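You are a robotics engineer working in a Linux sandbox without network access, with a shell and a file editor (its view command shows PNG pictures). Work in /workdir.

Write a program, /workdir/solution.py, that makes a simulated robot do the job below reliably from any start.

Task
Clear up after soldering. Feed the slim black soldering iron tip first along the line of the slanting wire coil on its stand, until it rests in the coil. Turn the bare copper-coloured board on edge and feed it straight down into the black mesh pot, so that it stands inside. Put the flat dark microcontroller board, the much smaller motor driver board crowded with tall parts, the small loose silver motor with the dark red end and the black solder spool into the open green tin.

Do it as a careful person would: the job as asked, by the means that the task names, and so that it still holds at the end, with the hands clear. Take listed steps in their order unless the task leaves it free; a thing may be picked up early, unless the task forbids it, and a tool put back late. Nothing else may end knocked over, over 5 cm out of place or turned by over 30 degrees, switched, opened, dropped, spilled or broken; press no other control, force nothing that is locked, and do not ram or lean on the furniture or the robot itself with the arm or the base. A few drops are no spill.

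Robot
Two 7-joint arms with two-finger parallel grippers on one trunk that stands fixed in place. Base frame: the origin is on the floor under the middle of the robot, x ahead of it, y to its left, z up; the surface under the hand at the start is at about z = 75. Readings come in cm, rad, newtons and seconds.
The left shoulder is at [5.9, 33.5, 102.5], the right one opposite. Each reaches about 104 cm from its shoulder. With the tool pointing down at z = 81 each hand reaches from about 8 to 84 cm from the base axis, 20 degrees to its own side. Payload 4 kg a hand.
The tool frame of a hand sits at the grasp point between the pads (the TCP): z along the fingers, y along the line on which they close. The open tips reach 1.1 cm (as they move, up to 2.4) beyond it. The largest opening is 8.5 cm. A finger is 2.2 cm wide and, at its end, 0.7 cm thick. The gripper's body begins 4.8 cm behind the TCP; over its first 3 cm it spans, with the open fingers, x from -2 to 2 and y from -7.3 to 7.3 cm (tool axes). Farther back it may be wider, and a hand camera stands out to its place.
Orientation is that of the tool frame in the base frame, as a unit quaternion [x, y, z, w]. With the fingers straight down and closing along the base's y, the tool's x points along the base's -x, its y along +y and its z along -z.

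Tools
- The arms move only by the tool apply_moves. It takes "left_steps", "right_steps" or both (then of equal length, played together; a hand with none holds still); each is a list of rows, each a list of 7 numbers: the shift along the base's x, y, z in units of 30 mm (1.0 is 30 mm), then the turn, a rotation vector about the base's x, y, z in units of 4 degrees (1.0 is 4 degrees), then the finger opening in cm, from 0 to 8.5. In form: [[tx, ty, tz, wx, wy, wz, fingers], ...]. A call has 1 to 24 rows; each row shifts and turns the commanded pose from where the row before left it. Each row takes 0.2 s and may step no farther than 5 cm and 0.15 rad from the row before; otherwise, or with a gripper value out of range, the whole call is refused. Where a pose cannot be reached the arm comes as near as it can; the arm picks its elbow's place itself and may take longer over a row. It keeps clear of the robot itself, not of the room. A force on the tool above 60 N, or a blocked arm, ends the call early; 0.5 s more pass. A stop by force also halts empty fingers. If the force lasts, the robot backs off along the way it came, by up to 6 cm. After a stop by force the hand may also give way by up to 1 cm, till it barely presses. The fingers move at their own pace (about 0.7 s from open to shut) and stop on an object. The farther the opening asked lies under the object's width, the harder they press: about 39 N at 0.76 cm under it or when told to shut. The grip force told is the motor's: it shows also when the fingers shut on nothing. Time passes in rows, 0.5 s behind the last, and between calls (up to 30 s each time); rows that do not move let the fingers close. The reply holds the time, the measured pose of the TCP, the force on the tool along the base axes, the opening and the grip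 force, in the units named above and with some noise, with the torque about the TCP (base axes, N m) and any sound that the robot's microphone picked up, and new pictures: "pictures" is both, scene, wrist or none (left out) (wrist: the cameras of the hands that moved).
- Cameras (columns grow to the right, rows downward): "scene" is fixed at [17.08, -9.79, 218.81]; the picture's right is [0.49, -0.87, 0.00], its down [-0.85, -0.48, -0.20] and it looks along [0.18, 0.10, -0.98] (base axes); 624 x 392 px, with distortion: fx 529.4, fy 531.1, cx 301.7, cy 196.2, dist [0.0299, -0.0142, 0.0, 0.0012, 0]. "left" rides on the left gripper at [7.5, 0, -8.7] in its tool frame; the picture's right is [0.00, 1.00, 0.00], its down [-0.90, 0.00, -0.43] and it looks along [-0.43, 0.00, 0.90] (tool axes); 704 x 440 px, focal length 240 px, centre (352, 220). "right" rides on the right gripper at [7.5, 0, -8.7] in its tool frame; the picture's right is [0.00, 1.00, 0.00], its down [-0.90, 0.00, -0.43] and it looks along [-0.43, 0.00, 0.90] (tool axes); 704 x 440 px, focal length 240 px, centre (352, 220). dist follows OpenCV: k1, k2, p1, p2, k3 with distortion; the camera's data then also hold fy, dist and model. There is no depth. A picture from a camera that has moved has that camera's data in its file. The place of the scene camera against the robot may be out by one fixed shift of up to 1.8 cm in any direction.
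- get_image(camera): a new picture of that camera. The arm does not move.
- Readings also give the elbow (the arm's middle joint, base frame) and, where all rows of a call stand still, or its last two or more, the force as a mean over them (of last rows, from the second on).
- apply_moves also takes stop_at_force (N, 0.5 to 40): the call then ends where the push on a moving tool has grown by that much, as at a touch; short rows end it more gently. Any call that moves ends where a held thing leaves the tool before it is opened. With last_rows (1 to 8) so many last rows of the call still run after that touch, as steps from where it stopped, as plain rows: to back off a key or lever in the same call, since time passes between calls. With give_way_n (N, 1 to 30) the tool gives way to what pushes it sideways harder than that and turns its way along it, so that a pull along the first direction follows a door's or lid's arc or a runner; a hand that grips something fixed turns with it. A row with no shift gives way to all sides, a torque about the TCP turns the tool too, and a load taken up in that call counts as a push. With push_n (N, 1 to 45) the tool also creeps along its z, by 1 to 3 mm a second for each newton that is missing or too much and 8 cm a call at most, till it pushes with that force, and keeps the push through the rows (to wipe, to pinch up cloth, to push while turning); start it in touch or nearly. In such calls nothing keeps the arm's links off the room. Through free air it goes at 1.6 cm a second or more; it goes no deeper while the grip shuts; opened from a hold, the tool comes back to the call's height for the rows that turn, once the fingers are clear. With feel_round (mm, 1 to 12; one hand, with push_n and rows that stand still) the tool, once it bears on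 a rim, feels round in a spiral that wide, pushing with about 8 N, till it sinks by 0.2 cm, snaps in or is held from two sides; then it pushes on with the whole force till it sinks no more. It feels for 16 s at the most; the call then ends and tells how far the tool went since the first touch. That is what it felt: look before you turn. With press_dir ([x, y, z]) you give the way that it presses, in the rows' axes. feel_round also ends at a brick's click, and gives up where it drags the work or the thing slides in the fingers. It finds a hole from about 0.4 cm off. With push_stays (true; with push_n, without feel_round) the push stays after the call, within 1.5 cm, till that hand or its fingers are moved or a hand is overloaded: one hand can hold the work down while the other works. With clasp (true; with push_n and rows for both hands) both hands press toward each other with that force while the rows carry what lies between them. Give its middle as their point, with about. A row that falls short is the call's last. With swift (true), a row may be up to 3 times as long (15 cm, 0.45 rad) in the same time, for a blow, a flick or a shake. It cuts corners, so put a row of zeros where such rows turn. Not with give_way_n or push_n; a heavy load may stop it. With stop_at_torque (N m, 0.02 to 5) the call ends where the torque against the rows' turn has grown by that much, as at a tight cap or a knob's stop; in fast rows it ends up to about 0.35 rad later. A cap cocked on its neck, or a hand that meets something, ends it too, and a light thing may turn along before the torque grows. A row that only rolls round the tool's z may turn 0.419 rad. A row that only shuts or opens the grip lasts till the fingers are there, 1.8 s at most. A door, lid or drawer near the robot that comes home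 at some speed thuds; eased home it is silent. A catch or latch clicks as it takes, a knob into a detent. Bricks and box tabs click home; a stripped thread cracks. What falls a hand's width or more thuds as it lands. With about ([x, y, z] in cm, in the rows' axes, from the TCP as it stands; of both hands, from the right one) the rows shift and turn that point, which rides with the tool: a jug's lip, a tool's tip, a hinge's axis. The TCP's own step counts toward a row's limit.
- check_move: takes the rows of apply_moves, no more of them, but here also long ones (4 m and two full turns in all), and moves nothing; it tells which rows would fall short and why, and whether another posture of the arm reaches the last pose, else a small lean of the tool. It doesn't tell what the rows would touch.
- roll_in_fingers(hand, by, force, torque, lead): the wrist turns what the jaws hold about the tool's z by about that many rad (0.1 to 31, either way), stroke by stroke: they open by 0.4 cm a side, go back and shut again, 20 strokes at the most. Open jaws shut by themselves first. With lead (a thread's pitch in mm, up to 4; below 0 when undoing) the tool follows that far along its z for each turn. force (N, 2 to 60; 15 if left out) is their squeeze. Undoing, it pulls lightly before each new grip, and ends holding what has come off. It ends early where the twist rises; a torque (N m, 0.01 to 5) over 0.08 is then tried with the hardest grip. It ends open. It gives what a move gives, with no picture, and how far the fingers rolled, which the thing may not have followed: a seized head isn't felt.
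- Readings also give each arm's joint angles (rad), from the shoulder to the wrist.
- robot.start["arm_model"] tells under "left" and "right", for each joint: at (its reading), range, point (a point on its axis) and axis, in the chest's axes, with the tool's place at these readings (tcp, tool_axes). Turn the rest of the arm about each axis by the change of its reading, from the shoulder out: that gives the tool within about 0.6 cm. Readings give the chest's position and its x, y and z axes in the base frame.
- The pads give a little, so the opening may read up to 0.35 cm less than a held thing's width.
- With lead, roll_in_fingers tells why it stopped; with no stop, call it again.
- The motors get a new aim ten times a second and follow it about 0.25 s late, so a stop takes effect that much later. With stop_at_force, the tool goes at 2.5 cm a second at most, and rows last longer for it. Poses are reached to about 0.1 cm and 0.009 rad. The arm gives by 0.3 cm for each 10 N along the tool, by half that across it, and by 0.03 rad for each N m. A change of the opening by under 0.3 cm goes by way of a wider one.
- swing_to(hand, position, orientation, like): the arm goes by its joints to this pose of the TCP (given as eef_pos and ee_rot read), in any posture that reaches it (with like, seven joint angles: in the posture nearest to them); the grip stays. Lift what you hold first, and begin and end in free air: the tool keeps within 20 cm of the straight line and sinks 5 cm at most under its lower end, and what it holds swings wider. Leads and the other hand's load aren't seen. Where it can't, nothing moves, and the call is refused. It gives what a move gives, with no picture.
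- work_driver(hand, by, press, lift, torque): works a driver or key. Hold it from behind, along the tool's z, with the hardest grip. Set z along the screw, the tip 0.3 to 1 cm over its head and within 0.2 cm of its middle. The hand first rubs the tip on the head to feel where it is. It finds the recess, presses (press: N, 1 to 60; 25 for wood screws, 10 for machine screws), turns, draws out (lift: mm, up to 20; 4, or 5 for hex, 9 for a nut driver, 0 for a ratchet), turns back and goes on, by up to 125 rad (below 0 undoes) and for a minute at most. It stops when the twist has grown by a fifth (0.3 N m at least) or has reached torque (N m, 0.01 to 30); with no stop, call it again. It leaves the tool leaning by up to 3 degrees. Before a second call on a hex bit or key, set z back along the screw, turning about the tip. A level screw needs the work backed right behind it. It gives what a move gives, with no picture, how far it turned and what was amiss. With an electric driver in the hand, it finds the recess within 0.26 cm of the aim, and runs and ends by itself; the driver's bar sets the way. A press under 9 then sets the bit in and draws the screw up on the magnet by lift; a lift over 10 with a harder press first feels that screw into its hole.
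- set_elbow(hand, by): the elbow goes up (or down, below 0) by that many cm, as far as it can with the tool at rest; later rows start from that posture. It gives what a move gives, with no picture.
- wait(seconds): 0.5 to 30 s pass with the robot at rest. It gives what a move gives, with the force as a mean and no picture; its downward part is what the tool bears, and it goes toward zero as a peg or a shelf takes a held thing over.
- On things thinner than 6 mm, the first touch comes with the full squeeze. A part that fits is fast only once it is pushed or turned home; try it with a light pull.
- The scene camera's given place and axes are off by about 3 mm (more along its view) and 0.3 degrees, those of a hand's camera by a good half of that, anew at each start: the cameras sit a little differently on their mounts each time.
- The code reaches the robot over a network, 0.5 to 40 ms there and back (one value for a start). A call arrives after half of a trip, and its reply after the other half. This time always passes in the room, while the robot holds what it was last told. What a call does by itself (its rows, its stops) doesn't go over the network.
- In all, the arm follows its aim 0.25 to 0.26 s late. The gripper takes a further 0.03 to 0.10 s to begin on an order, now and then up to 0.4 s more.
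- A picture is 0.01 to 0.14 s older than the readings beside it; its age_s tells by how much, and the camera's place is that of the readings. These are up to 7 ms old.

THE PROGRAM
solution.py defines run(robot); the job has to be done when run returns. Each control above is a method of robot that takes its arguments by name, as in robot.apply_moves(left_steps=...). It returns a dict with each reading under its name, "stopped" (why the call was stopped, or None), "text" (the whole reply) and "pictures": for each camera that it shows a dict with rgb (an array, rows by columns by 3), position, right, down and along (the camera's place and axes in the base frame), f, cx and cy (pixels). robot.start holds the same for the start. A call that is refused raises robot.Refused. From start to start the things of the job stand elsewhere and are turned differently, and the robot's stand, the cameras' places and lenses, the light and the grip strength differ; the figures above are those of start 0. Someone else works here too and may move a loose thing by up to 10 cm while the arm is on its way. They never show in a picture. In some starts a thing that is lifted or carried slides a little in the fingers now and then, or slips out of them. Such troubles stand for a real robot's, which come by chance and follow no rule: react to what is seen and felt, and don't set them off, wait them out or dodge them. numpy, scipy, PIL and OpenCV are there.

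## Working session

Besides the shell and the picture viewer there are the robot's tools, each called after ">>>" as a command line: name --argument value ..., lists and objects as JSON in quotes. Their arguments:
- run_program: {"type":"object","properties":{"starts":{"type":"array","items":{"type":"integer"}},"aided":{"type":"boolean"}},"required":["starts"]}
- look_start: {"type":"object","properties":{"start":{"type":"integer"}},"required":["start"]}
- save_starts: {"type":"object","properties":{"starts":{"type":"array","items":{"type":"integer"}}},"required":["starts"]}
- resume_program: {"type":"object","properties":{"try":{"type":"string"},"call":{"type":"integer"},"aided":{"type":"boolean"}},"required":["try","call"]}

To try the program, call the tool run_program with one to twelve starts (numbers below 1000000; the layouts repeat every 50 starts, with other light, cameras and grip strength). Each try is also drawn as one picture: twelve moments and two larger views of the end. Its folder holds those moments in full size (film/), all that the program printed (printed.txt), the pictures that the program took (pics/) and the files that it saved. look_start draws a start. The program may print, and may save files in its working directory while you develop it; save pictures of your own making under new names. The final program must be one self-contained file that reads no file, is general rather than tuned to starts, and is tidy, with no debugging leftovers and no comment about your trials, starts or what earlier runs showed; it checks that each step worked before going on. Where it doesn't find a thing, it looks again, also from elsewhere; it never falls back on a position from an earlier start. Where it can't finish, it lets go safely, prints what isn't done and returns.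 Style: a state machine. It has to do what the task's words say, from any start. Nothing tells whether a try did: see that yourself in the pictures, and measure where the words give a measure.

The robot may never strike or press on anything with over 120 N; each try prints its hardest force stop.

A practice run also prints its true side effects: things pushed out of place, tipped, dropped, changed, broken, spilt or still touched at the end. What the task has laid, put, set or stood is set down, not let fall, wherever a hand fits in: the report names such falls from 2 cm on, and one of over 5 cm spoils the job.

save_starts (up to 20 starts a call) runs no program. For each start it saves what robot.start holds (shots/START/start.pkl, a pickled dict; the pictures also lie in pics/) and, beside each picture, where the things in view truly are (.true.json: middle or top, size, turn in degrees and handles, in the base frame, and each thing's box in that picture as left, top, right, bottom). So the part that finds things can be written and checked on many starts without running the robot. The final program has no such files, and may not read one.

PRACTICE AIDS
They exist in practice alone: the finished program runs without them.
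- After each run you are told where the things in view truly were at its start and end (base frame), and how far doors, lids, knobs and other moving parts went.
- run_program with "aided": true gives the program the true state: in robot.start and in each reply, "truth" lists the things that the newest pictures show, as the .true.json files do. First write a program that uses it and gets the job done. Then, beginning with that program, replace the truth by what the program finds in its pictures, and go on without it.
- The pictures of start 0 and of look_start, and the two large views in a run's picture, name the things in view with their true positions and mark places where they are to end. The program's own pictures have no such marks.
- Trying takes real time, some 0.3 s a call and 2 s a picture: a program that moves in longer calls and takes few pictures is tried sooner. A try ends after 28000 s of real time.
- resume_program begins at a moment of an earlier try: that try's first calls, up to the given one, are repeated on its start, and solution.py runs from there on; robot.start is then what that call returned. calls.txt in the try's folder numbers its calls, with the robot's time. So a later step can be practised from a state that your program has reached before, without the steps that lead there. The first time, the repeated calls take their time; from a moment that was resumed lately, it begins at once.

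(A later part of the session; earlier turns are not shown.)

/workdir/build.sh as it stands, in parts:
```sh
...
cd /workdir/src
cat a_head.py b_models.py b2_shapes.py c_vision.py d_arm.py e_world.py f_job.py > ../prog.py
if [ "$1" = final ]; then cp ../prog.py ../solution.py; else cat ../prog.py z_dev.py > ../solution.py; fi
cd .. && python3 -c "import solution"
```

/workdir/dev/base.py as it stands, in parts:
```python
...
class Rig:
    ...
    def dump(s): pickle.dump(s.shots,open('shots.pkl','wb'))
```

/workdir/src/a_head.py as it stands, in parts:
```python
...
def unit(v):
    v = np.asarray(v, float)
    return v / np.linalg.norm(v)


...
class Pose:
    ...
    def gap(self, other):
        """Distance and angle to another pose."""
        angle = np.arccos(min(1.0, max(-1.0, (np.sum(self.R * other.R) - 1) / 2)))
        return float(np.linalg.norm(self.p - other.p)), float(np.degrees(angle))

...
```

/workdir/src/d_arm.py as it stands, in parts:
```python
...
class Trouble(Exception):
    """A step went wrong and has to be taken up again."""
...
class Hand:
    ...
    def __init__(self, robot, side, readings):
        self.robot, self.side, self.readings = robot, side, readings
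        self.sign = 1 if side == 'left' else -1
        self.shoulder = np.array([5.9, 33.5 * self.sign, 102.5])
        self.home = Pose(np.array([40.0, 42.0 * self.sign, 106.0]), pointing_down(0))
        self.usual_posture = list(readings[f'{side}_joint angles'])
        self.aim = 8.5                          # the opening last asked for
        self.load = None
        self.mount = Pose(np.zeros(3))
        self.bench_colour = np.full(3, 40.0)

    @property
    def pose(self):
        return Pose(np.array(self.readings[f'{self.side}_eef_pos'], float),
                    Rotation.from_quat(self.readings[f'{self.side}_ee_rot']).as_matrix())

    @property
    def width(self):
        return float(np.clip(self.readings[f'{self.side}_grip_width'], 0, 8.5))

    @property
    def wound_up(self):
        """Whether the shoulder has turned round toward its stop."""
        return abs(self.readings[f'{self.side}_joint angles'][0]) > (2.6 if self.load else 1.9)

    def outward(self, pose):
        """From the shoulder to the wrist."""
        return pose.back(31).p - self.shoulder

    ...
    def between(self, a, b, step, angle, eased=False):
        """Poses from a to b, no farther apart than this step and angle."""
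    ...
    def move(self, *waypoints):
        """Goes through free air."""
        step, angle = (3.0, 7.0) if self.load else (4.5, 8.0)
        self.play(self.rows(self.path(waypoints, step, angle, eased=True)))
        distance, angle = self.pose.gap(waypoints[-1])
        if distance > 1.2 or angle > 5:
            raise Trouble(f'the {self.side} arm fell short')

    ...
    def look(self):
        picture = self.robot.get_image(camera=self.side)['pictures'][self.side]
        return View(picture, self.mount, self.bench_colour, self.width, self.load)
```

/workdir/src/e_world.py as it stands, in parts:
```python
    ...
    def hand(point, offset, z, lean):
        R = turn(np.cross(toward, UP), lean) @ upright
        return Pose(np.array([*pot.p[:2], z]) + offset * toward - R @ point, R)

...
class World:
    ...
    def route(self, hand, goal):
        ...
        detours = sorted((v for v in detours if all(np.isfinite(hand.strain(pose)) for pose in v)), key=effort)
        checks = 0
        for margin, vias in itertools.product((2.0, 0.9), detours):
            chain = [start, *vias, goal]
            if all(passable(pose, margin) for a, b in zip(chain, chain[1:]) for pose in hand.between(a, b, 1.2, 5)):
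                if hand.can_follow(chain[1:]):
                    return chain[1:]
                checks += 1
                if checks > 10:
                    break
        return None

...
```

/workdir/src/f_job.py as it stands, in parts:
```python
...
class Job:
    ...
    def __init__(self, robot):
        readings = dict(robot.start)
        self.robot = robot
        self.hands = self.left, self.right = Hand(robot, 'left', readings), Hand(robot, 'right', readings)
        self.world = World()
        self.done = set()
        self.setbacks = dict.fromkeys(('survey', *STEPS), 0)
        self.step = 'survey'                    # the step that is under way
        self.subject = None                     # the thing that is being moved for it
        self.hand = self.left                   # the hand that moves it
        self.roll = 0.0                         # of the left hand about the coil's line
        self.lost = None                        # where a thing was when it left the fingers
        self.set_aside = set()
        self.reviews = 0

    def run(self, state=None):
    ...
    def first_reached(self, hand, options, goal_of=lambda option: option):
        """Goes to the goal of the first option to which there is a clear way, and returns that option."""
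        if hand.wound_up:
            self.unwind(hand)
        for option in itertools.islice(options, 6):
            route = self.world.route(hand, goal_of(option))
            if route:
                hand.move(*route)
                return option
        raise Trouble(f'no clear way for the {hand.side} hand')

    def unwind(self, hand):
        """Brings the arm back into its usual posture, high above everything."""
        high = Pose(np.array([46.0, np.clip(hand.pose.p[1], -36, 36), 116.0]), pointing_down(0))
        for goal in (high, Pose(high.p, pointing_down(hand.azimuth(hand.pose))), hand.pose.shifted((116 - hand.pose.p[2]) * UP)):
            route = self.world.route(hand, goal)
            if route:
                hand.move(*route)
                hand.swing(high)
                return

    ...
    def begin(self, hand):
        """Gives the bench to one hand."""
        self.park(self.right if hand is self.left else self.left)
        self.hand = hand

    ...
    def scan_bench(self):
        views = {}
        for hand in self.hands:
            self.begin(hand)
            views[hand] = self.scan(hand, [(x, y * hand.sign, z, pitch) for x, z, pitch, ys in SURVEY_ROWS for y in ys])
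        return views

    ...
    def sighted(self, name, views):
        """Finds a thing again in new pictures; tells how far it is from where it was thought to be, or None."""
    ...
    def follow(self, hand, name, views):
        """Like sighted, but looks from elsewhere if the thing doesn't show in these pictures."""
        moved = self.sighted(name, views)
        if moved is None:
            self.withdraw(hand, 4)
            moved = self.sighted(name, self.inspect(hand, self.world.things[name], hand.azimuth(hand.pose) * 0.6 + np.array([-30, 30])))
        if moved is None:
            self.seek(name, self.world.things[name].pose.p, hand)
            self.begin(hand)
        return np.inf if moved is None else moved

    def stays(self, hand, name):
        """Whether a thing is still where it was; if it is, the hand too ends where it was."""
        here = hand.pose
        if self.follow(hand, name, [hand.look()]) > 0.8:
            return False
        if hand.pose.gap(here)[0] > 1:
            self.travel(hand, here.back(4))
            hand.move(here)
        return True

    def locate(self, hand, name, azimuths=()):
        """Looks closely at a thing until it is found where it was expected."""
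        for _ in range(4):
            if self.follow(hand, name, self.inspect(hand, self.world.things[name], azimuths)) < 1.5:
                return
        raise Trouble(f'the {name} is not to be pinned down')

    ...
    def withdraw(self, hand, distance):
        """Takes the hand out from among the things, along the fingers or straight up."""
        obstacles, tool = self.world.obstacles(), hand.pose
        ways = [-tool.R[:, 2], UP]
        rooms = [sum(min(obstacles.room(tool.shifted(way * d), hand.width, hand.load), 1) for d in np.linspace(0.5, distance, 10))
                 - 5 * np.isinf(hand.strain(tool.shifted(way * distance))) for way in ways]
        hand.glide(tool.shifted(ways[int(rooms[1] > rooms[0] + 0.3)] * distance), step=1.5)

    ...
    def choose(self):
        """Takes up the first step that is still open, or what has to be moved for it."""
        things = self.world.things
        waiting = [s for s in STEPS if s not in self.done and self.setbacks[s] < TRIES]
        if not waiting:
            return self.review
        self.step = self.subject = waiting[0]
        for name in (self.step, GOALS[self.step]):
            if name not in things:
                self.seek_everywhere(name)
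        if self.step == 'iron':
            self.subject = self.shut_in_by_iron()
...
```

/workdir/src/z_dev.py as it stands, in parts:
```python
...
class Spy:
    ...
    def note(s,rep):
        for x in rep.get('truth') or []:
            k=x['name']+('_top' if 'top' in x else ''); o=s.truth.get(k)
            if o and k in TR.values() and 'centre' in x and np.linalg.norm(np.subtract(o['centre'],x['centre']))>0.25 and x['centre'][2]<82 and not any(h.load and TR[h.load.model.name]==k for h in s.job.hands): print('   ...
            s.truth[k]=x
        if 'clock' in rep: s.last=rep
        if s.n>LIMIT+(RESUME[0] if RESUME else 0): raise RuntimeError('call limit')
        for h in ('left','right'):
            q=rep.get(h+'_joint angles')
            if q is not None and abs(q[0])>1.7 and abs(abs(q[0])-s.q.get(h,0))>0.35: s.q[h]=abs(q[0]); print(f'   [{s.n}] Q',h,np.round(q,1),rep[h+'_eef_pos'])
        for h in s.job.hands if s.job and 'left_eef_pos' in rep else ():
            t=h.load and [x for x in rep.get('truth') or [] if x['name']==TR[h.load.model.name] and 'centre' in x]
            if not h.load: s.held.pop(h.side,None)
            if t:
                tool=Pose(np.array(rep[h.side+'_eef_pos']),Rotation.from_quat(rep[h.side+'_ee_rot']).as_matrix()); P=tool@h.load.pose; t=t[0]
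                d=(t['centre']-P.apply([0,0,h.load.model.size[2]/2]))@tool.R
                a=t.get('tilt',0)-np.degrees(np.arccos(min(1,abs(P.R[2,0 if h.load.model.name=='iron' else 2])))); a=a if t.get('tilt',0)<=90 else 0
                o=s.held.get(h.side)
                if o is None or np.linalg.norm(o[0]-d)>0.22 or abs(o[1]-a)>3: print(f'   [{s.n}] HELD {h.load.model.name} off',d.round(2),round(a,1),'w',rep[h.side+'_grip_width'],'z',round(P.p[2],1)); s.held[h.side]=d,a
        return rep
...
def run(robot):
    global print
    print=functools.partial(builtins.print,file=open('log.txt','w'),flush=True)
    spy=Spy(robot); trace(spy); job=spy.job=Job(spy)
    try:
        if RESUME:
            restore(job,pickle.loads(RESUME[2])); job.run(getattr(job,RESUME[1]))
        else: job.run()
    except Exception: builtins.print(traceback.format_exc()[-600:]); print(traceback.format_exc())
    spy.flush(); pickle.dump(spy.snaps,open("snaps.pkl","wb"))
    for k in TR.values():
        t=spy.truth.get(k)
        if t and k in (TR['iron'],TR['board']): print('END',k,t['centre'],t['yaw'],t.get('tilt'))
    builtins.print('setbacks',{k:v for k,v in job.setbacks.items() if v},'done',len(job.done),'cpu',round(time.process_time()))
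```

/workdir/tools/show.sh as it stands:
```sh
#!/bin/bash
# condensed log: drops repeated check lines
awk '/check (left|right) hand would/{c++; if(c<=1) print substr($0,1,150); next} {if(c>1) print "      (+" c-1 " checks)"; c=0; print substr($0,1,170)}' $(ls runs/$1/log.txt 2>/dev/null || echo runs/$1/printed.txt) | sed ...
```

```bash
cd /workdir; grep -B2 -A2 SWING runs/033_start57/log.txt | cut -c1-260; python3 - <<'E'
from tools.ed import *
between('d_arm.py','''    @property
    def wound_up(self):''','''    def outward(self, pose):''','''    @property
    def winding(self):
        """How far the shoulder has turned round or the wrist has flipped over; from 1 on it hampers the arm."""
        q = self.readings[f'{self.side}_joint angles']
        return max(abs(q[0]), abs(q[4]) if q[5] < -0.3 else 0) / 1.9

''')
sub('d_arm.py',"self.usual_posture = list(readings[f'{side}_joint angles'])","self.usual_posture = [*readings[f'{side}_joint angles'][:6], 0.0]")
between('f_job.py','''        if hand.wound_up:
            self.unwind(hand)''','''    def unwind(self, hand):''','''        if hand.winding > (1.35 if hand.load else 1):
            self.unwind(hand)
        barred = []
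        for option in options:
            goal = goal_of(option)
            if not any(goal.resembles(other, 4.5) for other in barred):
                route = self.world.route(hand, goal)
                if route:
                    hand.move(*route)
                    return option
                barred.append(goal)
                if len(barred) == 6:
                    break
        if hand.winding > 1:
            self.unwind(hand)
        raise Trouble(f'no clear way for the {hand.side} hand')

''')
sub('a_head.py','''    @property
    def yaw(self):''','''    def resembles(self, other, within):
        """Whether another pose is this near; five degrees count as a centimetre."""
        distance, angle = self.gap(other)
        return distance + angle / 5 < within

    @property
    def yaw(self):''')
sub('e_world.py','if checks > 10:','if checks > 7:')
between('f_job.py','''    def stays(self, hand, name):''','''    def locate(self, hand, name''','''    def stays(self, hand, name):
        """Whether a thing is still where it was. If it doesn't show from here, it is first looked at from elsewhere."""
        here, view = hand.pose, hand.look()
        steep = unit(view.pose.p - self.world.things[name].pose.p)[2] > 0.67
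        moved = self.sighted(name, [view]) if steep else None
        if moved is not None:
            return moved < 0.8
        if any(here.resembles(pose, 7) for pose in self.blind_spots):
            return True
        if self.follow(hand, name, []) < 0.8:
            self.blind_spots.append(here)
        return False

''')
sub('f_job.py','''        moved = self.sighted(name, views)
        if moved is None:
            self.withdraw(hand, 4)''','''        moved = self.sighted(name, views) if views else None
        if moved is None:
            self.withdraw(hand, 4)''')
sub('f_job.py','''        self.set_aside = set()
''','''        self.set_aside = set()
        self.blind_spots = []                   # poses from which a thing didn't show although it was there
''')
sub('f_job.py','''        things = self.world.things
        waiting =''','''        things, self.blind_spots = self.world.things, []
        waiting =''')
sub('f_job.py','''        self.begin(hand)
        for _ in range(4):
            grasp = self.first_reached''','''        self.begin(hand)
        for _ in range(5):
            grasp = self.first_reached''')
sub('z_dev.py',"""            if q is not None and abs(q[0])>1.7""","""            if q is not None: s.qs.append((s.n,h,q,rep[h+'_eef_pos'],rep[h+'_ee_rot']))
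            if q is not None and (q[5]<-0.3)!=s.q.get(h+'w',False): s.q[h+'w']=q[5]<-0.3; print(f'   [{s.n}] WRIST',h,np.round(q,1))
            if q is not None and abs(q[0])>1.7""")
sub('z_dev.py',"s.q={};","s.q={}; s.qs=[];")
sub('z_dev.py',"""pickle.dump(spy.snaps,open("snaps.pkl","wb"))""","""pickle.dump(spy.snaps,open("snaps.pkl","wb")); pickle.dump(spy.qs,open("qs.pkl","wb"))""")
E
./build.sh; python3 -m tools.plan 2 22
```

```text
   [316] Q left [-2.6 -0.5 -2.   1.4 -0.7  1.2  0.6] [60.35, 37.97, 108.37]
   [320] Q left [-2.1 -0.6 -1.9  1.4 -0.6  1.2  0.2] [60.02, 16.12, 108.4]
   [326] SWING clock: 483.9
left_eef_pos: [45.98, 5.03, 116.03]
left_ee_rot: [1.0, -0.001, -0.001, 0.001]
2: i; b; c; spo 2.7 l-77 p-34 r0 w4.4; dri 2.6 l-102 p-12 r0 @-2.6,4.4,0.4 c4.1; m;  6s
22: i; b; con 3.0 l-117 p-24 r0; spo 1.4 l81 p34 r0; d; m;  4s
```

>>> run_program --starts '[102,122,56,59,60,63]' --aided true

```text
start 102: the program ran to its end; ended at 585 s after 386 calls; force stops 0; side effects: none; picture: runs/035_start102/film.png
truly, at the start (base frame, cm): cordless soldering iron middle [38.8, -8.8, 75.6], turned -90.0 degrees; iron stand coil top [57.0, -6.0, 76.2], turned -90.0 degrees; copper perfboard middle [52.7, -24.1, 75.1], turned -108.0 degrees; pen pot top [39.1, -47.6, 75.4], turned 168.0 degrees; microcontroller board middle [46.4, -0.7, 75.7], turned -123.0 degrees; battery tin top [46.8, 22.3, 75.4], turned 130.0 degrees; motor driver board middle [56.8, 3.8, 76.4], turned 168.0 degrees; small brushed motor middle [40.3, 49.3, 76.2], turned -19.0 degrees; solder spool middle [53.5, 52.3, 76.7], turned -167.0 degrees; iron stand middle [57.0, -8.0, 78.2], turned -90.0 degrees; data cable middle [67.6, -16.2, 75.3]; battery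 tin middle [46.8, 22.3, 77.5], turned 130.0 degrees; usb plug middle [72.3, -11.2, 75.4], turned 17.0 degrees; round data plug middle [74.2, 8.2, 77.1], turned -14.0 degrees; transmitter power switch middle [74.6, 13.9, 81.0], slid to 0.0 (shut 0.0, open 0.8); pen pot middle [39.1, -47.6, 79.9], turned 168.0 degrees
truly, at the end (base frame, cm): cordless soldering iron middle [57.0, -9.1, 81.1], turned 18.0 degrees; iron stand coil top [57.1, -5.3, 76.2], turned -91.0 degrees; copper perfboard middle [39.2, -49.3, 78.6], turned -179.0 degrees; pen pot top [39.1, -47.6, 75.4], turned 168.0 degrees; microcontroller board middle [49.5, 18.7, 76.1], turned -140.0 degrees; battery tin top [46.8, 22.3, 75.4], turned 130.0 degrees; motor driver board middle [41.8, 21.9, 76.8], turned -51.0 degrees; small brushed motor middle [48.2, 26.6, 76.5], turned -51.0 degrees; solder spool middle [43.6, 26.1, 77.1], turned 139.0 degrees; pen pot middle [39.1, -47.6, 79.9], turned 168.0 degrees; anticlockwise propeller middle [63.9, 58.5, 98.0], turned -90.0 degrees; front left motor middle [63.9, 58.5, 94.8], turned to 0.0 degrees (shut 0.0, open 360.0); battery tin middle [46.8, 22.3, 77.5], turned 130.0 degrees; iron power switch middle [56.2, -11.1, 83.2], slid to 0.0 (shut 0.0, open 0.6); bench brush middle [70.0, -46.0, 76.4], turned -80.0 degrees
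truly, parts that move: transmitter power switch slides from 0 (shut) to 8 (open) mm: 0 at the start, 0 to 0 on the way, 0 at the end; front left motor turns from 0 (shut) to 360 (open) degrees: 0 at the start, 0 to 0 on the way, 0 at the end; front right motor turns from 0 (shut) to 360 (open) degrees: -0 at the start, -0 to -0 on the way, -0 at the end; pitch stick turns from 0 (shut) to 24 (open) degrees: 0 at the start, 0 to 0 on the way, 0 at the end; roll gimbal turns from 0 (shut) to 24 (open) degrees: -0 at the start, -0 to -0 on the way, -0 at the end; right channel knob turns from 0 (shut) to 270 (open) degrees: 0 at the start, 0 to 0 on the way, 0 at the end; sprung minus contact slides from 0 (shut) to 5 (open) mm: -0 at the start, -0 to -0 on the way, -0 at the end; kitchen scale tare button slides from 0 (shut) to 2 (open) mm: -0 at the start, -0 to -0 on the way, -0 at the end
setbacks {'controller': 1, 'spool': 1} done 6 cpu 114

start 122: the program ran to its end; ended at 578 s after 364 calls; force stops 0; side effects: none; picture: runs/035_start122/film.png
truly, at the start (base frame, cm): cordless soldering iron middle [38.8, -8.8, 75.6], turned -90.0 degrees; iron stand coil top [57.0, -6.0, 76.2], turned -90.0 degrees; copper perfboard middle [39.2, -27.1, 75.1], turned -109.0 degrees; pen pot top [57.5, -45.1, 75.4], turned 79.0 degrees; microcontroller board middle [38.0, 4.7, 75.7], turned -27.0 degrees; battery tin top [50.5, 11.0, 75.4], turned -90.0 degrees; motor driver board middle [65.4, 17.0, 76.4], turned 106.0 degrees; small brushed motor middle [51.2, 46.4, 76.2], turned -60.0 degrees; solder spool middle [49.5, 53.3, 76.7], turned 81.0 degrees; iron stand middle [57.0, -8.0, 78.2], turned -90.0 degrees; battery tin middle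 [50.5, 11.0, 77.5], turned -90.0 degrees; anticlockwise propeller middle [63.9, 58.5, 98.0], turned -90.0 degrees; front left motor middle [63.9, 58.5, 94.8], turned to 0.0 degrees (shut 0.0, open 360.0); clockwise propeller middle [84.1, 33.4, 98.0], turned -90.0 degrees; data cable middle [67.6, -16.2, 75.3]; front right motor middle [84.1, 33.4, 94.8], turned to -0.0 degrees (shut 0.0, open 360.0)
truly, at the end (base frame, cm): cordless soldering iron middle [56.9, -8.8, 81.1], turned 17.0 degrees; iron stand coil top [56.9, -5.1, 76.2], turned -89.0 degrees; copper perfboard middle [57.6, -46.8, 78.6], turned -179.0 degrees; pen pot top [57.5, -45.1, 75.4], turned 79.0 degrees; microcontroller board middle [49.0, 7.7, 76.1], turned 136.0 degrees; battery tin top [50.5, 11.0, 75.4], turned -90.0 degrees; motor driver board middle [46.4, 13.9, 76.8], turned 89.0 degrees; small brushed motor middle [53.8, 13.1, 76.5], turned -133.0 degrees; solder spool middle [50.3, 16.1, 77.1], turned -17.0 degrees; anticlockwise propeller middle [63.9, 58.5, 98.0], turned -90.0 degrees; front left motor middle [63.9, 58.5, 94.8], turned to 0.0 degrees (shut 0.0, open 360.0); pen pot middle [57.5, -45.1, 79.9], turned 79.0 degrees; iron power switch middle [56.2, -10.9, 83.3], slid to 0.0 (shut 0.0, open 0.6); bench brush middle [70.0, -46.0, 76.4], turned -80.0 degrees; battery tin middle [50.5, 11.0, 77.5], turned -90.0 degrees
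truly, parts that move: front left motor turns from 0 (shut) to 360 (open) degrees: 0 at the start, 0 to 0 on the way, 0 at the end; front right motor turns from 0 (shut) to 360 (open) degrees: -0 at the start, -0 to -0 on the way, -0 at the end; transmitter power switch slides from 0 (shut) to 8 (open) mm: 0 at the start, 0 to 0 on the way, 0 at the end; roll trim slider slides from -8 (shut) to 8 (open) mm: -0 at the start, -0 to -0 on the way, -0 at the end; pitch stick turns from 0 (shut) to 24 (open) degrees: 0 at the start, 0 to 0 on the way, 0 at the end; roll gimbal turns from 0 (shut) to 24 (open) degrees: -0 at the start, -0 to -0 on the way, -0 at the end; sprung minus contact slides from 0 (shut) to 5 (open) mm: -0 at the start, -0 to -0 on the way, -0 at the end; kitchen scale tare button slides from 0 (shut) to 2 (open) mm: -0 at the start, -0 to -0 on the way, -0 at the end
setbacks {'controller': 1, 'spool': 1} done 6 cpu 138

start 56: the program ran to its end; ended at 30 s after 25 calls; force stops 0; side effects: none; picture: runs/035_start56/film.png
truly, at the start (base frame, cm): cordless soldering iron middle [43.8, -3.8, 75.6], turned -90.0 degrees; iron stand coil top [62.0, -1.0, 76.2], turned -90.0 degrees; copper perfboard middle [43.7, -22.3, 75.1], turned 108.0 degrees; pen pot top [55.3, -32.0, 75.4], turned 54.0 degrees; microcontroller board middle [62.9, 26.9, 75.7], turned 109.0 degrees; battery tin top [48.4, 41.6, 75.4], turned 6.0 degrees; motor driver board middle [43.4, 1.6, 76.4], turned -25.0 degrees; small brushed motor middle [44.6, 30.0, 76.2], turned -69.0 degrees; solder spool middle [47.4, 56.1, 76.7], turned 34.0 degrees; battery tin middle [48.4, 41.6, 77.5], turned 6.0 degrees; iron stand middle [62.0, -3.0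, 78.2], turned -90.0 degrees; pen pot middle [55.3, -32.0, 79.9], turned 54.0 degrees; anticlockwise propeller middle [68.9, 63.5, 98.0], turned -90.0 degrees; data cable middle [72.6, -11.2, 75.3]
truly, at the end (base frame, cm): cordless soldering iron middle [43.8, -3.8, 75.6], turned -90.0 degrees; iron stand coil top [62.0, -1.0, 76.2], turned -90.0 degrees; copper perfboard middle [43.7, -22.3, 75.1], turned 108.0 degrees; pen pot top [55.3, -32.0, 75.4], turned 54.0 degrees; microcontroller board middle [62.9, 26.9, 75.7], turned 109.0 degrees; battery tin top [48.4, 41.6, 75.4], turned 6.0 degrees; motor driver board middle [43.4, 1.6, 76.4], turned -25.0 degrees; small brushed motor middle [44.6, 30.0, 76.2], turned -69.0 degrees; solder spool middle [47.4, 56.1, 76.7], turned 34.0 degrees; battery tin middle [48.4, 41.6, 77.5], turned 6.0 degrees; pen pot middle [55.3, -32.0, 79.9], turned 54.0 degrees; anticlockwise propeller middle [68.9, 63.5, 98.0], turned -90.0 degrees
setbacks {'survey': 13} done 0 cpu 2

start 59: the program ran to its end; ended at 709 s after 546 calls; force stops 0; side effects: none; picture: runs/035_start59/film.png
truly, at the start (base frame, cm): cordless soldering iron middle [48.8, -8.8, 75.6], turned -90.0 degrees; iron stand coil top [67.0, -6.0, 76.2], turned -90.0 degrees; copper perfboard middle [52.3, -37.5, 75.1], turned -150.0 degrees; pen pot top [61.3, -20.0, 75.4], turned -141.0 degrees; microcontroller board middle [50.3, 3.5, 75.7], turned 102.0 degrees; battery tin top [62.4, 19.3, 75.4], turned -14.0 degrees; motor driver board middle [59.6, 1.7, 76.4], turned -93.0 degrees; small brushed motor middle [54.4, 43.9, 76.2], turned 10.0 degrees; solder spool middle [77.4, 24.7, 76.7], turned 17.0 degrees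; battery tin middle [62.4, 19.3, 77.5], turned -14.0 degrees; pen pot middle [61.3, -20.0, 79.9], turned -141.0 degrees; iron stand middle [67.0, -8.0, 78.2], turned -90.0 degrees; anticlockwise propeller middle [73.9, 58.5, 98.0], turned -90.0 degrees; round data plug middle [84.2, 8.2, 77.1], turned -14.0 degrees; front left motor middle [73.9, 58.5, 94.8], turned to 0.0 degrees (shut 0.0, open 360.0)
truly, at the end (base frame, cm): cordless soldering iron middle [67.0, -8.9, 81.1], turned 18.0 degrees; iron stand coil top [66.9, -5.2, 76.2], turned -89.0 degrees; copper perfboard middle [52.1, -28.0, 75.1], turned -150.0 degrees; pen pot top [62.9, -19.2, 75.4], turned -138.0 degrees; microcontroller board middle [66.6, 18.5, 76.1], turned 75.0 degrees; battery tin top [62.4, 19.3, 75.4], turned -14.0 degrees; motor driver board middle [59.6, 16.6, 76.8], turned -92.0 degrees; small brushed motor middle [61.5, 23.7, 76.5], turned -14.0 degrees; solder spool middle [57.8, 20.6, 77.1], turned 9.0 degrees; anticlockwise propeller middle [73.9, 58.5, 98.0], turned -90.0 degrees; pen pot middle [62.9, -19.2, 79.9], turned -138.0 degrees; battery tin middle [62.4, 19.3, 77.5], turned -14.0 degrees
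truly, parts that move: front left motor turns from 0 (shut) to 360 (open) degrees: 0 at the start, 0 to 0 on the way, 0 at the end; transmitter power switch slides from 0 (shut) to 8 (open) mm: 0 at the start, 0 to 0 on the way, 0 at the end; yaw trim slider slides from -8 (shut) to 8 (open) mm: -0 at the start, -0 to -0 on the way, -0 at the end; roll trim slider slides from -8 (shut) to 8 (open) mm: -0 at the start, -0 to -0 on the way, -0 at the end; pitch stick turns from 0 (shut) to 24 (open) degrees: 0 at the start, 0 to 0 on the way, 0 at the end; kitchen scale tare button slides from 0 (shut) to 2 (open) mm: -0 at the start, -0 to -0 on the way, -0 at the end; sprung minus contact slides from 0 (shut) to 5 (open) mm: -0 at the start, -0 to -0 on the way, -0 at the end; iron power switch slides from 0 (shut) to 6 (open) mm: 0 at the start, 0 to 0 on the way, 0 at the end
setbacks {'board': 9} done 5 cpu 129

start 60: the program ran to its end; ended at 522 s after 358 calls; force stops 0; side effects: none; picture: runs/035_start60/film.png
truly, at the start (base frame, cm): cordless soldering iron middle [43.8, -8.8, 75.6], turned -90.0 degrees; iron stand coil top [62.0, -6.0, 76.2], turned -90.0 degrees; copper perfboard middle [44.4, -20.7, 75.1], turned 170.0 degrees; pen pot top [61.3, -21.0, 75.4], turned 33.0 degrees; microcontroller board middle [42.9, -3.7, 75.7], turned -96.0 degrees; battery tin top [53.6, 13.7, 75.4], turned 88.0 degrees; motor driver board middle [42.8, 20.8, 76.4], turned -103.0 degrees; small brushed motor middle [51.4, 51.9, 76.2], turned 58.0 degrees; solder spool middle [44.8, 53.4, 76.7], turned 161.0 degrees; pen pot middle [61.3, -21.0, 79.9], turned 33.0 degrees; iron stand middle [62.0, -8.0, 78.2], turned -90.0 degrees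; data cable middle [72.6, -16.2, 75.3]; usb plug middle [77.3, -11.2, 75.4], turned 17.0 degrees; battery tin middle [53.6, 13.7, 77.5], turned 88.0 degrees
truly, at the end (base frame, cm): cordless soldering iron middle [62.0, -8.8, 81.1], turned 17.0 degrees; iron stand coil top [61.9, -5.0, 76.2], turned -89.0 degrees; copper perfboard middle [61.2, -22.6, 78.6], turned 178.0 degrees; pen pot top [61.3, -21.0, 75.4], turned 33.0 degrees; microcontroller board middle [53.5, 9.6, 76.1], turned 178.0 degrees; battery tin top [53.6, 13.7, 75.4], turned 88.0 degrees; motor driver board middle [49.5, 15.4, 76.8], turned -92.0 degrees; small brushed motor middle [57.4, 16.1, 76.5], turned 88.0 degrees; solder spool middle [53.8, 18.8, 77.1], turned 66.0 degrees; anticlockwise propeller middle [68.9, 58.5, 98.0], turned -90.0 degrees; front left motor middle [68.9, 58.5, 94.8], turned to 0.0 degrees (shut 0.0, open 360.0); pen pot middle [61.3, -21.0, 79.9], turned 33.0 degrees; battery tin middle [53.6, 13.7, 77.5], turned 88.0 degrees; iron power switch middle [61.2, -10.8, 83.3], slid to 0.0 (shut 0.0, open 0.6)
truly, parts that move: front left motor turns from 0 (shut) to 360 (open) degrees: 0 at the start, 0 to 0 on the way, 0 at the end; front right motor turns from 0 (shut) to 360 (open) degrees: -0 at the start, -0 to -0 on the way, -0 at the end; transmitter power switch slides from 0 (shut) to 8 (open) mm: 0 at the start, 0 to 0 on the way, 0 at the end; roll trim slider slides from -8 (shut) to 8 (open) mm: -0 at the start, -0 to -0 on the way, -0 at the end; pitch stick turns from 0 (shut) to 24 (open) degrees: 0 at the start, 0 to 0 on the way, 0 at the end; roll gimbal turns from 0 (shut) to 24 (open) degrees: -0 at the start, -0 to -0 on the way, -0 at the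 end; kitchen scale tare button slides from 0 (shut) to 2 (open) mm: -0 at the start, -0 to -0 on the way, -0 at the end; sprung minus contact slides from 0 (shut) to 5 (open) mm: -0 at the start, -0 to -0 on the way, -0 at the end
setbacks {} done 6 cpu 113

start 63: the program ran to its end; ended at 790 s after 621 calls; force stops 0; side effects: solder spool on the floor; picture: runs/035_start63/film.png
truly, at the start (base frame, cm): cordless soldering iron middle [43.8, -8.8, 75.6], turned -90.0 degrees; iron stand coil top [62.0, -6.0, 76.2], turned -90.0 degrees; copper perfboard middle [51.8, -20.9, 75.1], turned 153.0 degrees; pen pot top [59.6, -36.5, 75.4], turned -13.0 degrees; microcontroller board middle [58.1, 1.8, 75.7], turned -138.0 degrees; battery tin top [55.0, 22.0, 75.4], turned -90.0 degrees; motor driver board middle [43.7, 21.2, 76.4], turned -164.0 degrees; small brushed motor middle [52.4, 54.0, 76.2], turned 47.0 degrees; solder spool middle [45.1, 47.5, 76.7], turned -56.0 degrees; iron stand middle [62.0, -8.0, 78.2], turned -90.0 degrees; battery tin middle [55.0, 22.0, 77.5], turned -90.0 degrees; pen pot middle [59.6, -36.5, 79.9], turned -13.0 degrees; data cable middle [72.6, -16.2, 75.3]
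truly, at the end (base frame, cm): cordless soldering iron middle [62.0, -8.9, 81.1], turned 16.0 degrees; iron stand coil top [61.9, -5.2, 76.2], turned -89.0 degrees; copper perfboard middle [59.6, -36.5, 77.5], turned -178.0 degrees; pen pot top [59.6, -36.5, 75.4], turned -13.0 degrees; microcontroller board middle [55.2, 17.6, 76.1], turned 180.0 degrees; battery tin top [55.0, 22.0, 75.4], turned -90.0 degrees; motor driver board middle [51.4, 23.9, 76.8], turned -170.0 degrees; small brushed motor middle [57.5, 23.9, 76.5], turned 135.0 degrees; solder spool middle [19.7, 19.7, 1.7], turned -30.0 degrees; pen pot middle [59.6, -36.5, 79.9], turned -13.0 degrees; anticlockwise propeller middle [68.9, 58.5, 98.0], turned -90.0 degrees; front left motor middle [68.9, 58.5, 94.8], turned to 0.0 degrees (shut 0.0, open 360.0); battery tin middle [55.0, 22.0, 77.5], turned -90.0 degrees; iron power switch middle [61.2, -10.9, 83.3], slid to 0.0 (shut 0.0, open 0.6)
truly, parts that move: front left motor turns from 0 (shut) to 360 (open) degrees: 0 at the start, 0 to 0 on the way, 0 at the end; pitch stick turns from 0 (shut) to 24 (open) degrees: 0 at the start, 0 to 0 on the way, 0 at the end; front right motor turns from 0 (shut) to 360 (open) degrees: -0 at the start, -0 to -0 on the way, -0 at the end; transmitter power switch slides from 0 (shut) to 8 (open) mm: 0 at the start, 0 to 0 on the way, 0 at the end; roll trim slider slides from -8 (shut) to 8 (open) mm: -0 at the start, -0 to -0 on the way, -0 at the end; roll gimbal turns from 0 (shut) to 24 (open) degrees: -0 at the start, -0 to -0 on the way, -0 at the end; kitchen scale tare button slides from 0 (shut) to 2 (open) mm: -0 at the start, -0 to -0 on the way, -0 at the end; sprung minus contact slides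 from 0 (shut) to 5 (open) mm: -0 at the start, -0 to -0 on the way, -0 at the end
setbacks {'board': 9, 'controller': 1, 'spool': 10} done 4 cpu 128
```

```bash
cd /workdir; tools/show.sh 035_start56 | head -20; head -30 runs/035_start56/calls.txt | tr '\n' ';'; echo; tools/show.sh 035_start59 | awk '/take_board|move_aside board/{f=1} f{print; n++} n>75{exit}'
```

```text
[0] survey survey/None t=0.0 cpu=0
survey: the left arm fell short
[2] recover survey/None t=5.4 cpu=0
[2] survey survey/None t=5.4 cpu=0
survey: the left arm fell short
[3] recover survey/None t=6.9 cpu=0
[3] survey survey/None t=6.9 cpu=0
survey: the left arm fell short
[4] recover survey/None t=8.2 cpu=0
[4] survey survey/None t=8.2 cpu=0
survey: the left arm fell short
[5] recover survey/None t=9.5 cpu=0
[5] survey survey/None t=9.5 cpu=0
survey: the left arm fell short
[6] recover survey/None t=10.8 cpu=0
[6] survey survey/None t=10.8 cpu=0
survey: the left arm fell short
[7] recover survey/None t=12.2 cpu=0
[7] survey survey/None t=12.2 cpu=0
survey: the left arm fell short
1 4.7 s apply_moves;2 5.4 s apply_moves;3 6.9 s apply_moves;4 8.2 s apply_moves;5 9.5 s apply_moves;6 10.8 s apply_moves;7 12.2 s apply_moves;8 13.5 s apply_moves;9 14.8 s apply_moves;10 16.1 s apply_moves;11 17.6 s apply_moves;12 19.0 s apply_moves;13 20.3 s apply_moves;14 21.6 s apply_moves;15 21.7 s check_move;16 21.7 s check_move;17 21.7 s check_move;18 21.7 s check_move;19 21.7 s check_move;20 21.7 s check_move;21 21.8 s check_move;22 21.8 s check_move;23 21.8 s check_move;24 27.1 s apply_moves;25 29.6 s apply_moves;
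[135] move_aside board/board t=199.5 cpu=78
   [140] spot r2.5 v1 board#1 0.99 seen 0.94 [ 52.28 -37.41  75.  ] 30 err [-0.02  0.09] 0.4
   [143] spot r2.5 v1 board#1 0.99 seen 0.75 [ 52.26 -37.41  75.  ] 30 err [-0.04  0.09] 0.2
   [148] 217.9 right stopped in row 10 (right hand): the force on the tool change p[51.99, -37.04, 77.22] F[0.2, -1.2, -0.2] w5.69
   [149] fingers right 3.70 w4.95 g27.0 F[-0.7, -1.4, 3.9] p[ 52.02 -37.11  77.35] z[-0.17  0.29 -0.94] az-60
   [150] HELD board off [0.14 0.06 0.02] -0.5 w 4.95 z 81.2
   [154] 229.5 right stopped in row 10 (right hand): the force on the tool change p[53.69, -29.8, 77.36] F[0.6, -0.2, 0.2] w4.95
   [155] fingers right 5.55 w5.5 g0.0 F[-0.7, -0.3, 0.1] p[ 53.69 -29.8   77.36] z[-0.3   0.17 -0.94] az-30
   [159] spot r2.5 v1 board#1 0.99 seen 0.97 [ 54.14 -30.02  75.  ] 60 err [0.04 0.08] -0.2
[159] take_board board/board t=234.8 cpu=79
   [165] spot r2.5 v1 board#1 0.98 seen 0.97 [ 54.1  -30.08  75.  ] 60 err [0.   0.02] -0.0
   [168] spot r2.5 v1 board#1 0.99 seen 0.97 [ 54.12 -30.08  75.  ] 60 err [0.02 0.02] -0.1
   [174] 253.9 left STOP p[54.49, -30.26, 77.2] F[-1.5, 1.3, 0.1] w5.76
   [175] fingers left 3.70 w4.96 g26.9 F[-1.1, 0.4, 4.1] p[ 54.49 -30.27  77.39] z[ 0.3  -0.17 -0.94] az-30
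   [176] HELD board off [ 0.01  0.02 -0.04] -0.0 w 4.96 z 77.8
[176] hand_over board/board t=256.9 cpu=80
   [177] check right hand would fall short: row 2 (row 2: the arm would meet the other arm; short by 10.2 cm and 0.401 rad; no clear posture reaches t
      (+47 checks)
board: no clear way for the right hand
[224] recover board/board t=256.9 cpu=82
   [232] 272.1 left STOP p[52.12, -28.37, 77.38] F[0.1, -0.3, 0.3] w4.96
   [233] fingers left 5.56 w5.59 g0.2 F[-0.2, -0.7, 0.1] p[ 52.12 -28.37  77.38] z[ 0.17 -0.29 -0.94] az-60
[234] take_board board/board t=275.9 cpu=83
   [237] spot r2.5 v1 board#1 0.98 seen 0.97 [ 51.91 -28.04  75.  ] 30 err [ 0.01 -0.04] -0.3
   [240] spot r2.5 v1 board#1 0.99 seen 0.97 [ 51.92 -28.05  75.  ] 30 err [ 0.02 -0.05] -0.3
   [248] 289.1 left STOP p[52.21, -28.33, 77.2] F[-1.1, 0.5, 0.1] w5.73
   [249] fingers left 3.70 w4.95 g26.6 F[-0.9, -0.6, 2.6] p[ 52.16 -28.39  77.39] z[ 0.17 -0.3  -0.94] az-60
   [250] HELD board off [-0.   -0.03 -0.03] -0.1 w 4.95 z 77.8
[250] hand_over board/board t=291.9 cpu=83
   TRUTH pen pot [61.3, -20.0, 79.9] -> [62.8, -19.2, 79.9] -138.0 0
board: no clear way for the left hand
[252] recover board/board t=295.9 cpu=86
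   [260] 310.3 left STOP p[52.22, -28.3, 77.37] F[-0.9, 0.0, 0.0] w4.95
   [261] fingers left 5.55 w5.5 g0.1 F[0.5, 0.7, 0.0] p[ 52.22 -28.3   77.37] z[ 0.17 -0.29 -0.94] az-60
[262] take_board board/board t=314.3 cpu=86
   [265] spot r2.5 v1 board#1 0.99 seen 0.97 [ 51.98 -27.97  75.  ] 30 err [-0.02 -0.07] 0.2
   [268] spot r2.5 v1 board#1 0.99 seen 0.97 [ 51.98 -27.96  75.  ] 30 err [-0.02 -0.06] 0.1
   [273] 324.9 left STOP p[52.25, -28.43, 77.2] F[0.0, -0.4, 0.8] w5.77
   [274] fingers left 3.70 w4.96 g26.6 F[0.4, 0.2, 2.8] p[ 52.2  -28.35  77.38] z[ 0.17 -0.3  -0.94] az-60
   [275] HELD board off [-0.01 -0.02 -0.05] -0.0 w 4.96 z 77.8
[275] hand_over board/board t=327.8 cpu=87
board: no clear way for the left hand
[277] recover board/board t=331.8 cpu=89
   [286] 346.3 left STOP p[52.15, -28.56, 77.36] F[-0.2, -0.6, 0.6] w4.96
   [287] fingers left 5.56 w5.66 g0.2 F[-0.7, -0.2, -0.9] p[ 52.15 -28.56  77.36] z[ 0.16 -0.3  -0.94] az-60
[288] take_board board/board t=350.9 cpu=90
   [291] spot r2.5 v1 board#1 0.99 seen 0.97 [ 51.87 -28.16  75.  ] 30 err [-0.03 -0.06] 0.0
   [294] spot r2.5 v1 board#1 0.99 seen 0.97 [ 51.87 -28.16  75.  ] 30 err [-0.03 -0.06] -0.1
   [300] 363.4 left STOP p[52.08, -28.46, 77.21] F[-0.2, -0.1, 1.5] w5.73
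   [301] fingers left 3.70 w4.97 g27.1 F[0.2, 1.3, 2.5] p[ 52.15 -28.5   77.37] z[ 0.17 -0.29 -0.94] az-60
   [302] HELD board off [0.05 0.04 0.07] -0.2 w 4.97 z 77.9
[302] hand_over board/board t=366.3 cpu=90
board: no clear way for the left hand
[304] recover board/board t=370.6 cpu=94
   [313] 385.7 left STOP p[52.35, -28.39, 77.38] F[0.5, -0.3, 0.6] w4.97
   [314] fingers left 5.57 w5.64 g0.1 F[0.1, -0.2, 0.2] p[ 52.21 -28.37  77.36] z[ 0.17 -0.29 -0.94] az-60
[315] take_board board/board t=389.7 cpu=94
   [318] spot r2.5 v1 board#1 0.98 seen 0.97 [ 52.12 -28.08  75.  ] 30 err [-0.08  0.02] 0.2
   [321] spot r2.5 v1 board#1 0.99 seen 0.97 [ 52.13 -28.07  75.  ] 30 err [-0.07  0.03] 0.1
   [326] 400.4 left STOP p[52.36, -28.47, 77.21] F[0.7, 1.2, 0.7] w5.75
   [327] fingers left 3.70 w4.96 g25.7 F[-0.1, 0.8, 2.6] p[ 52.34 -28.45  77.37] z[ 0.17 -0.29 -0.94] az-60
   [328] HELD board off [ 0.02  0.05 -0.01] 0.0 w 4.96 z 77.8
[328] hand_over board/board t=403.5 cpu=94
board: no clear way for the left hand
[330] recover board/board t=407.6 cpu=97
   [338] 421.8 left STOP p[52.24, -28.46, 77.38] F[-0.3, 0.2, -0.2] w4.96
   [339] fingers left 5.56 w5.51 g0.0 F[0.1, 0.5, -0.4] p[ 52.24 -28.47  77.39] z[ 0.18 -0.29 -0.94] az-60
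[340] take_board board/board t=425.6 cpu=97
   [343] spot r2.5 v1 board#1 0.99 seen 0.97 [ 52.05 -28.16  75.  ] 30 err [-0.05 -0.06] -0.5
   [346] spot r2.5 v1 board#1 0.99 seen 0.97 [ 52.03 -28.18  75.  ] 29 err [-0.07 -0.08] -0.5
   [350] 435.2 left STOP p[52.21, -28.5, 77.21] F[0.3, -0.8, 0.8] w5.75
   [351] fingers left 3.70 w4.96 g26.9 F[0.3, -0.8, 2.7] p[ 52.22 -28.48  77.37] z[ 0.17 -0.3  -0.94] az-61
   [352] HELD board off [ 0.01 -0.02  0.03] -0.1 w 4.96 z 77.9
[352] hand_over board/board t=438.0 cpu=98
board: no clear way for the left hand
[354] recover board/board t=442.3 cpu=101
```

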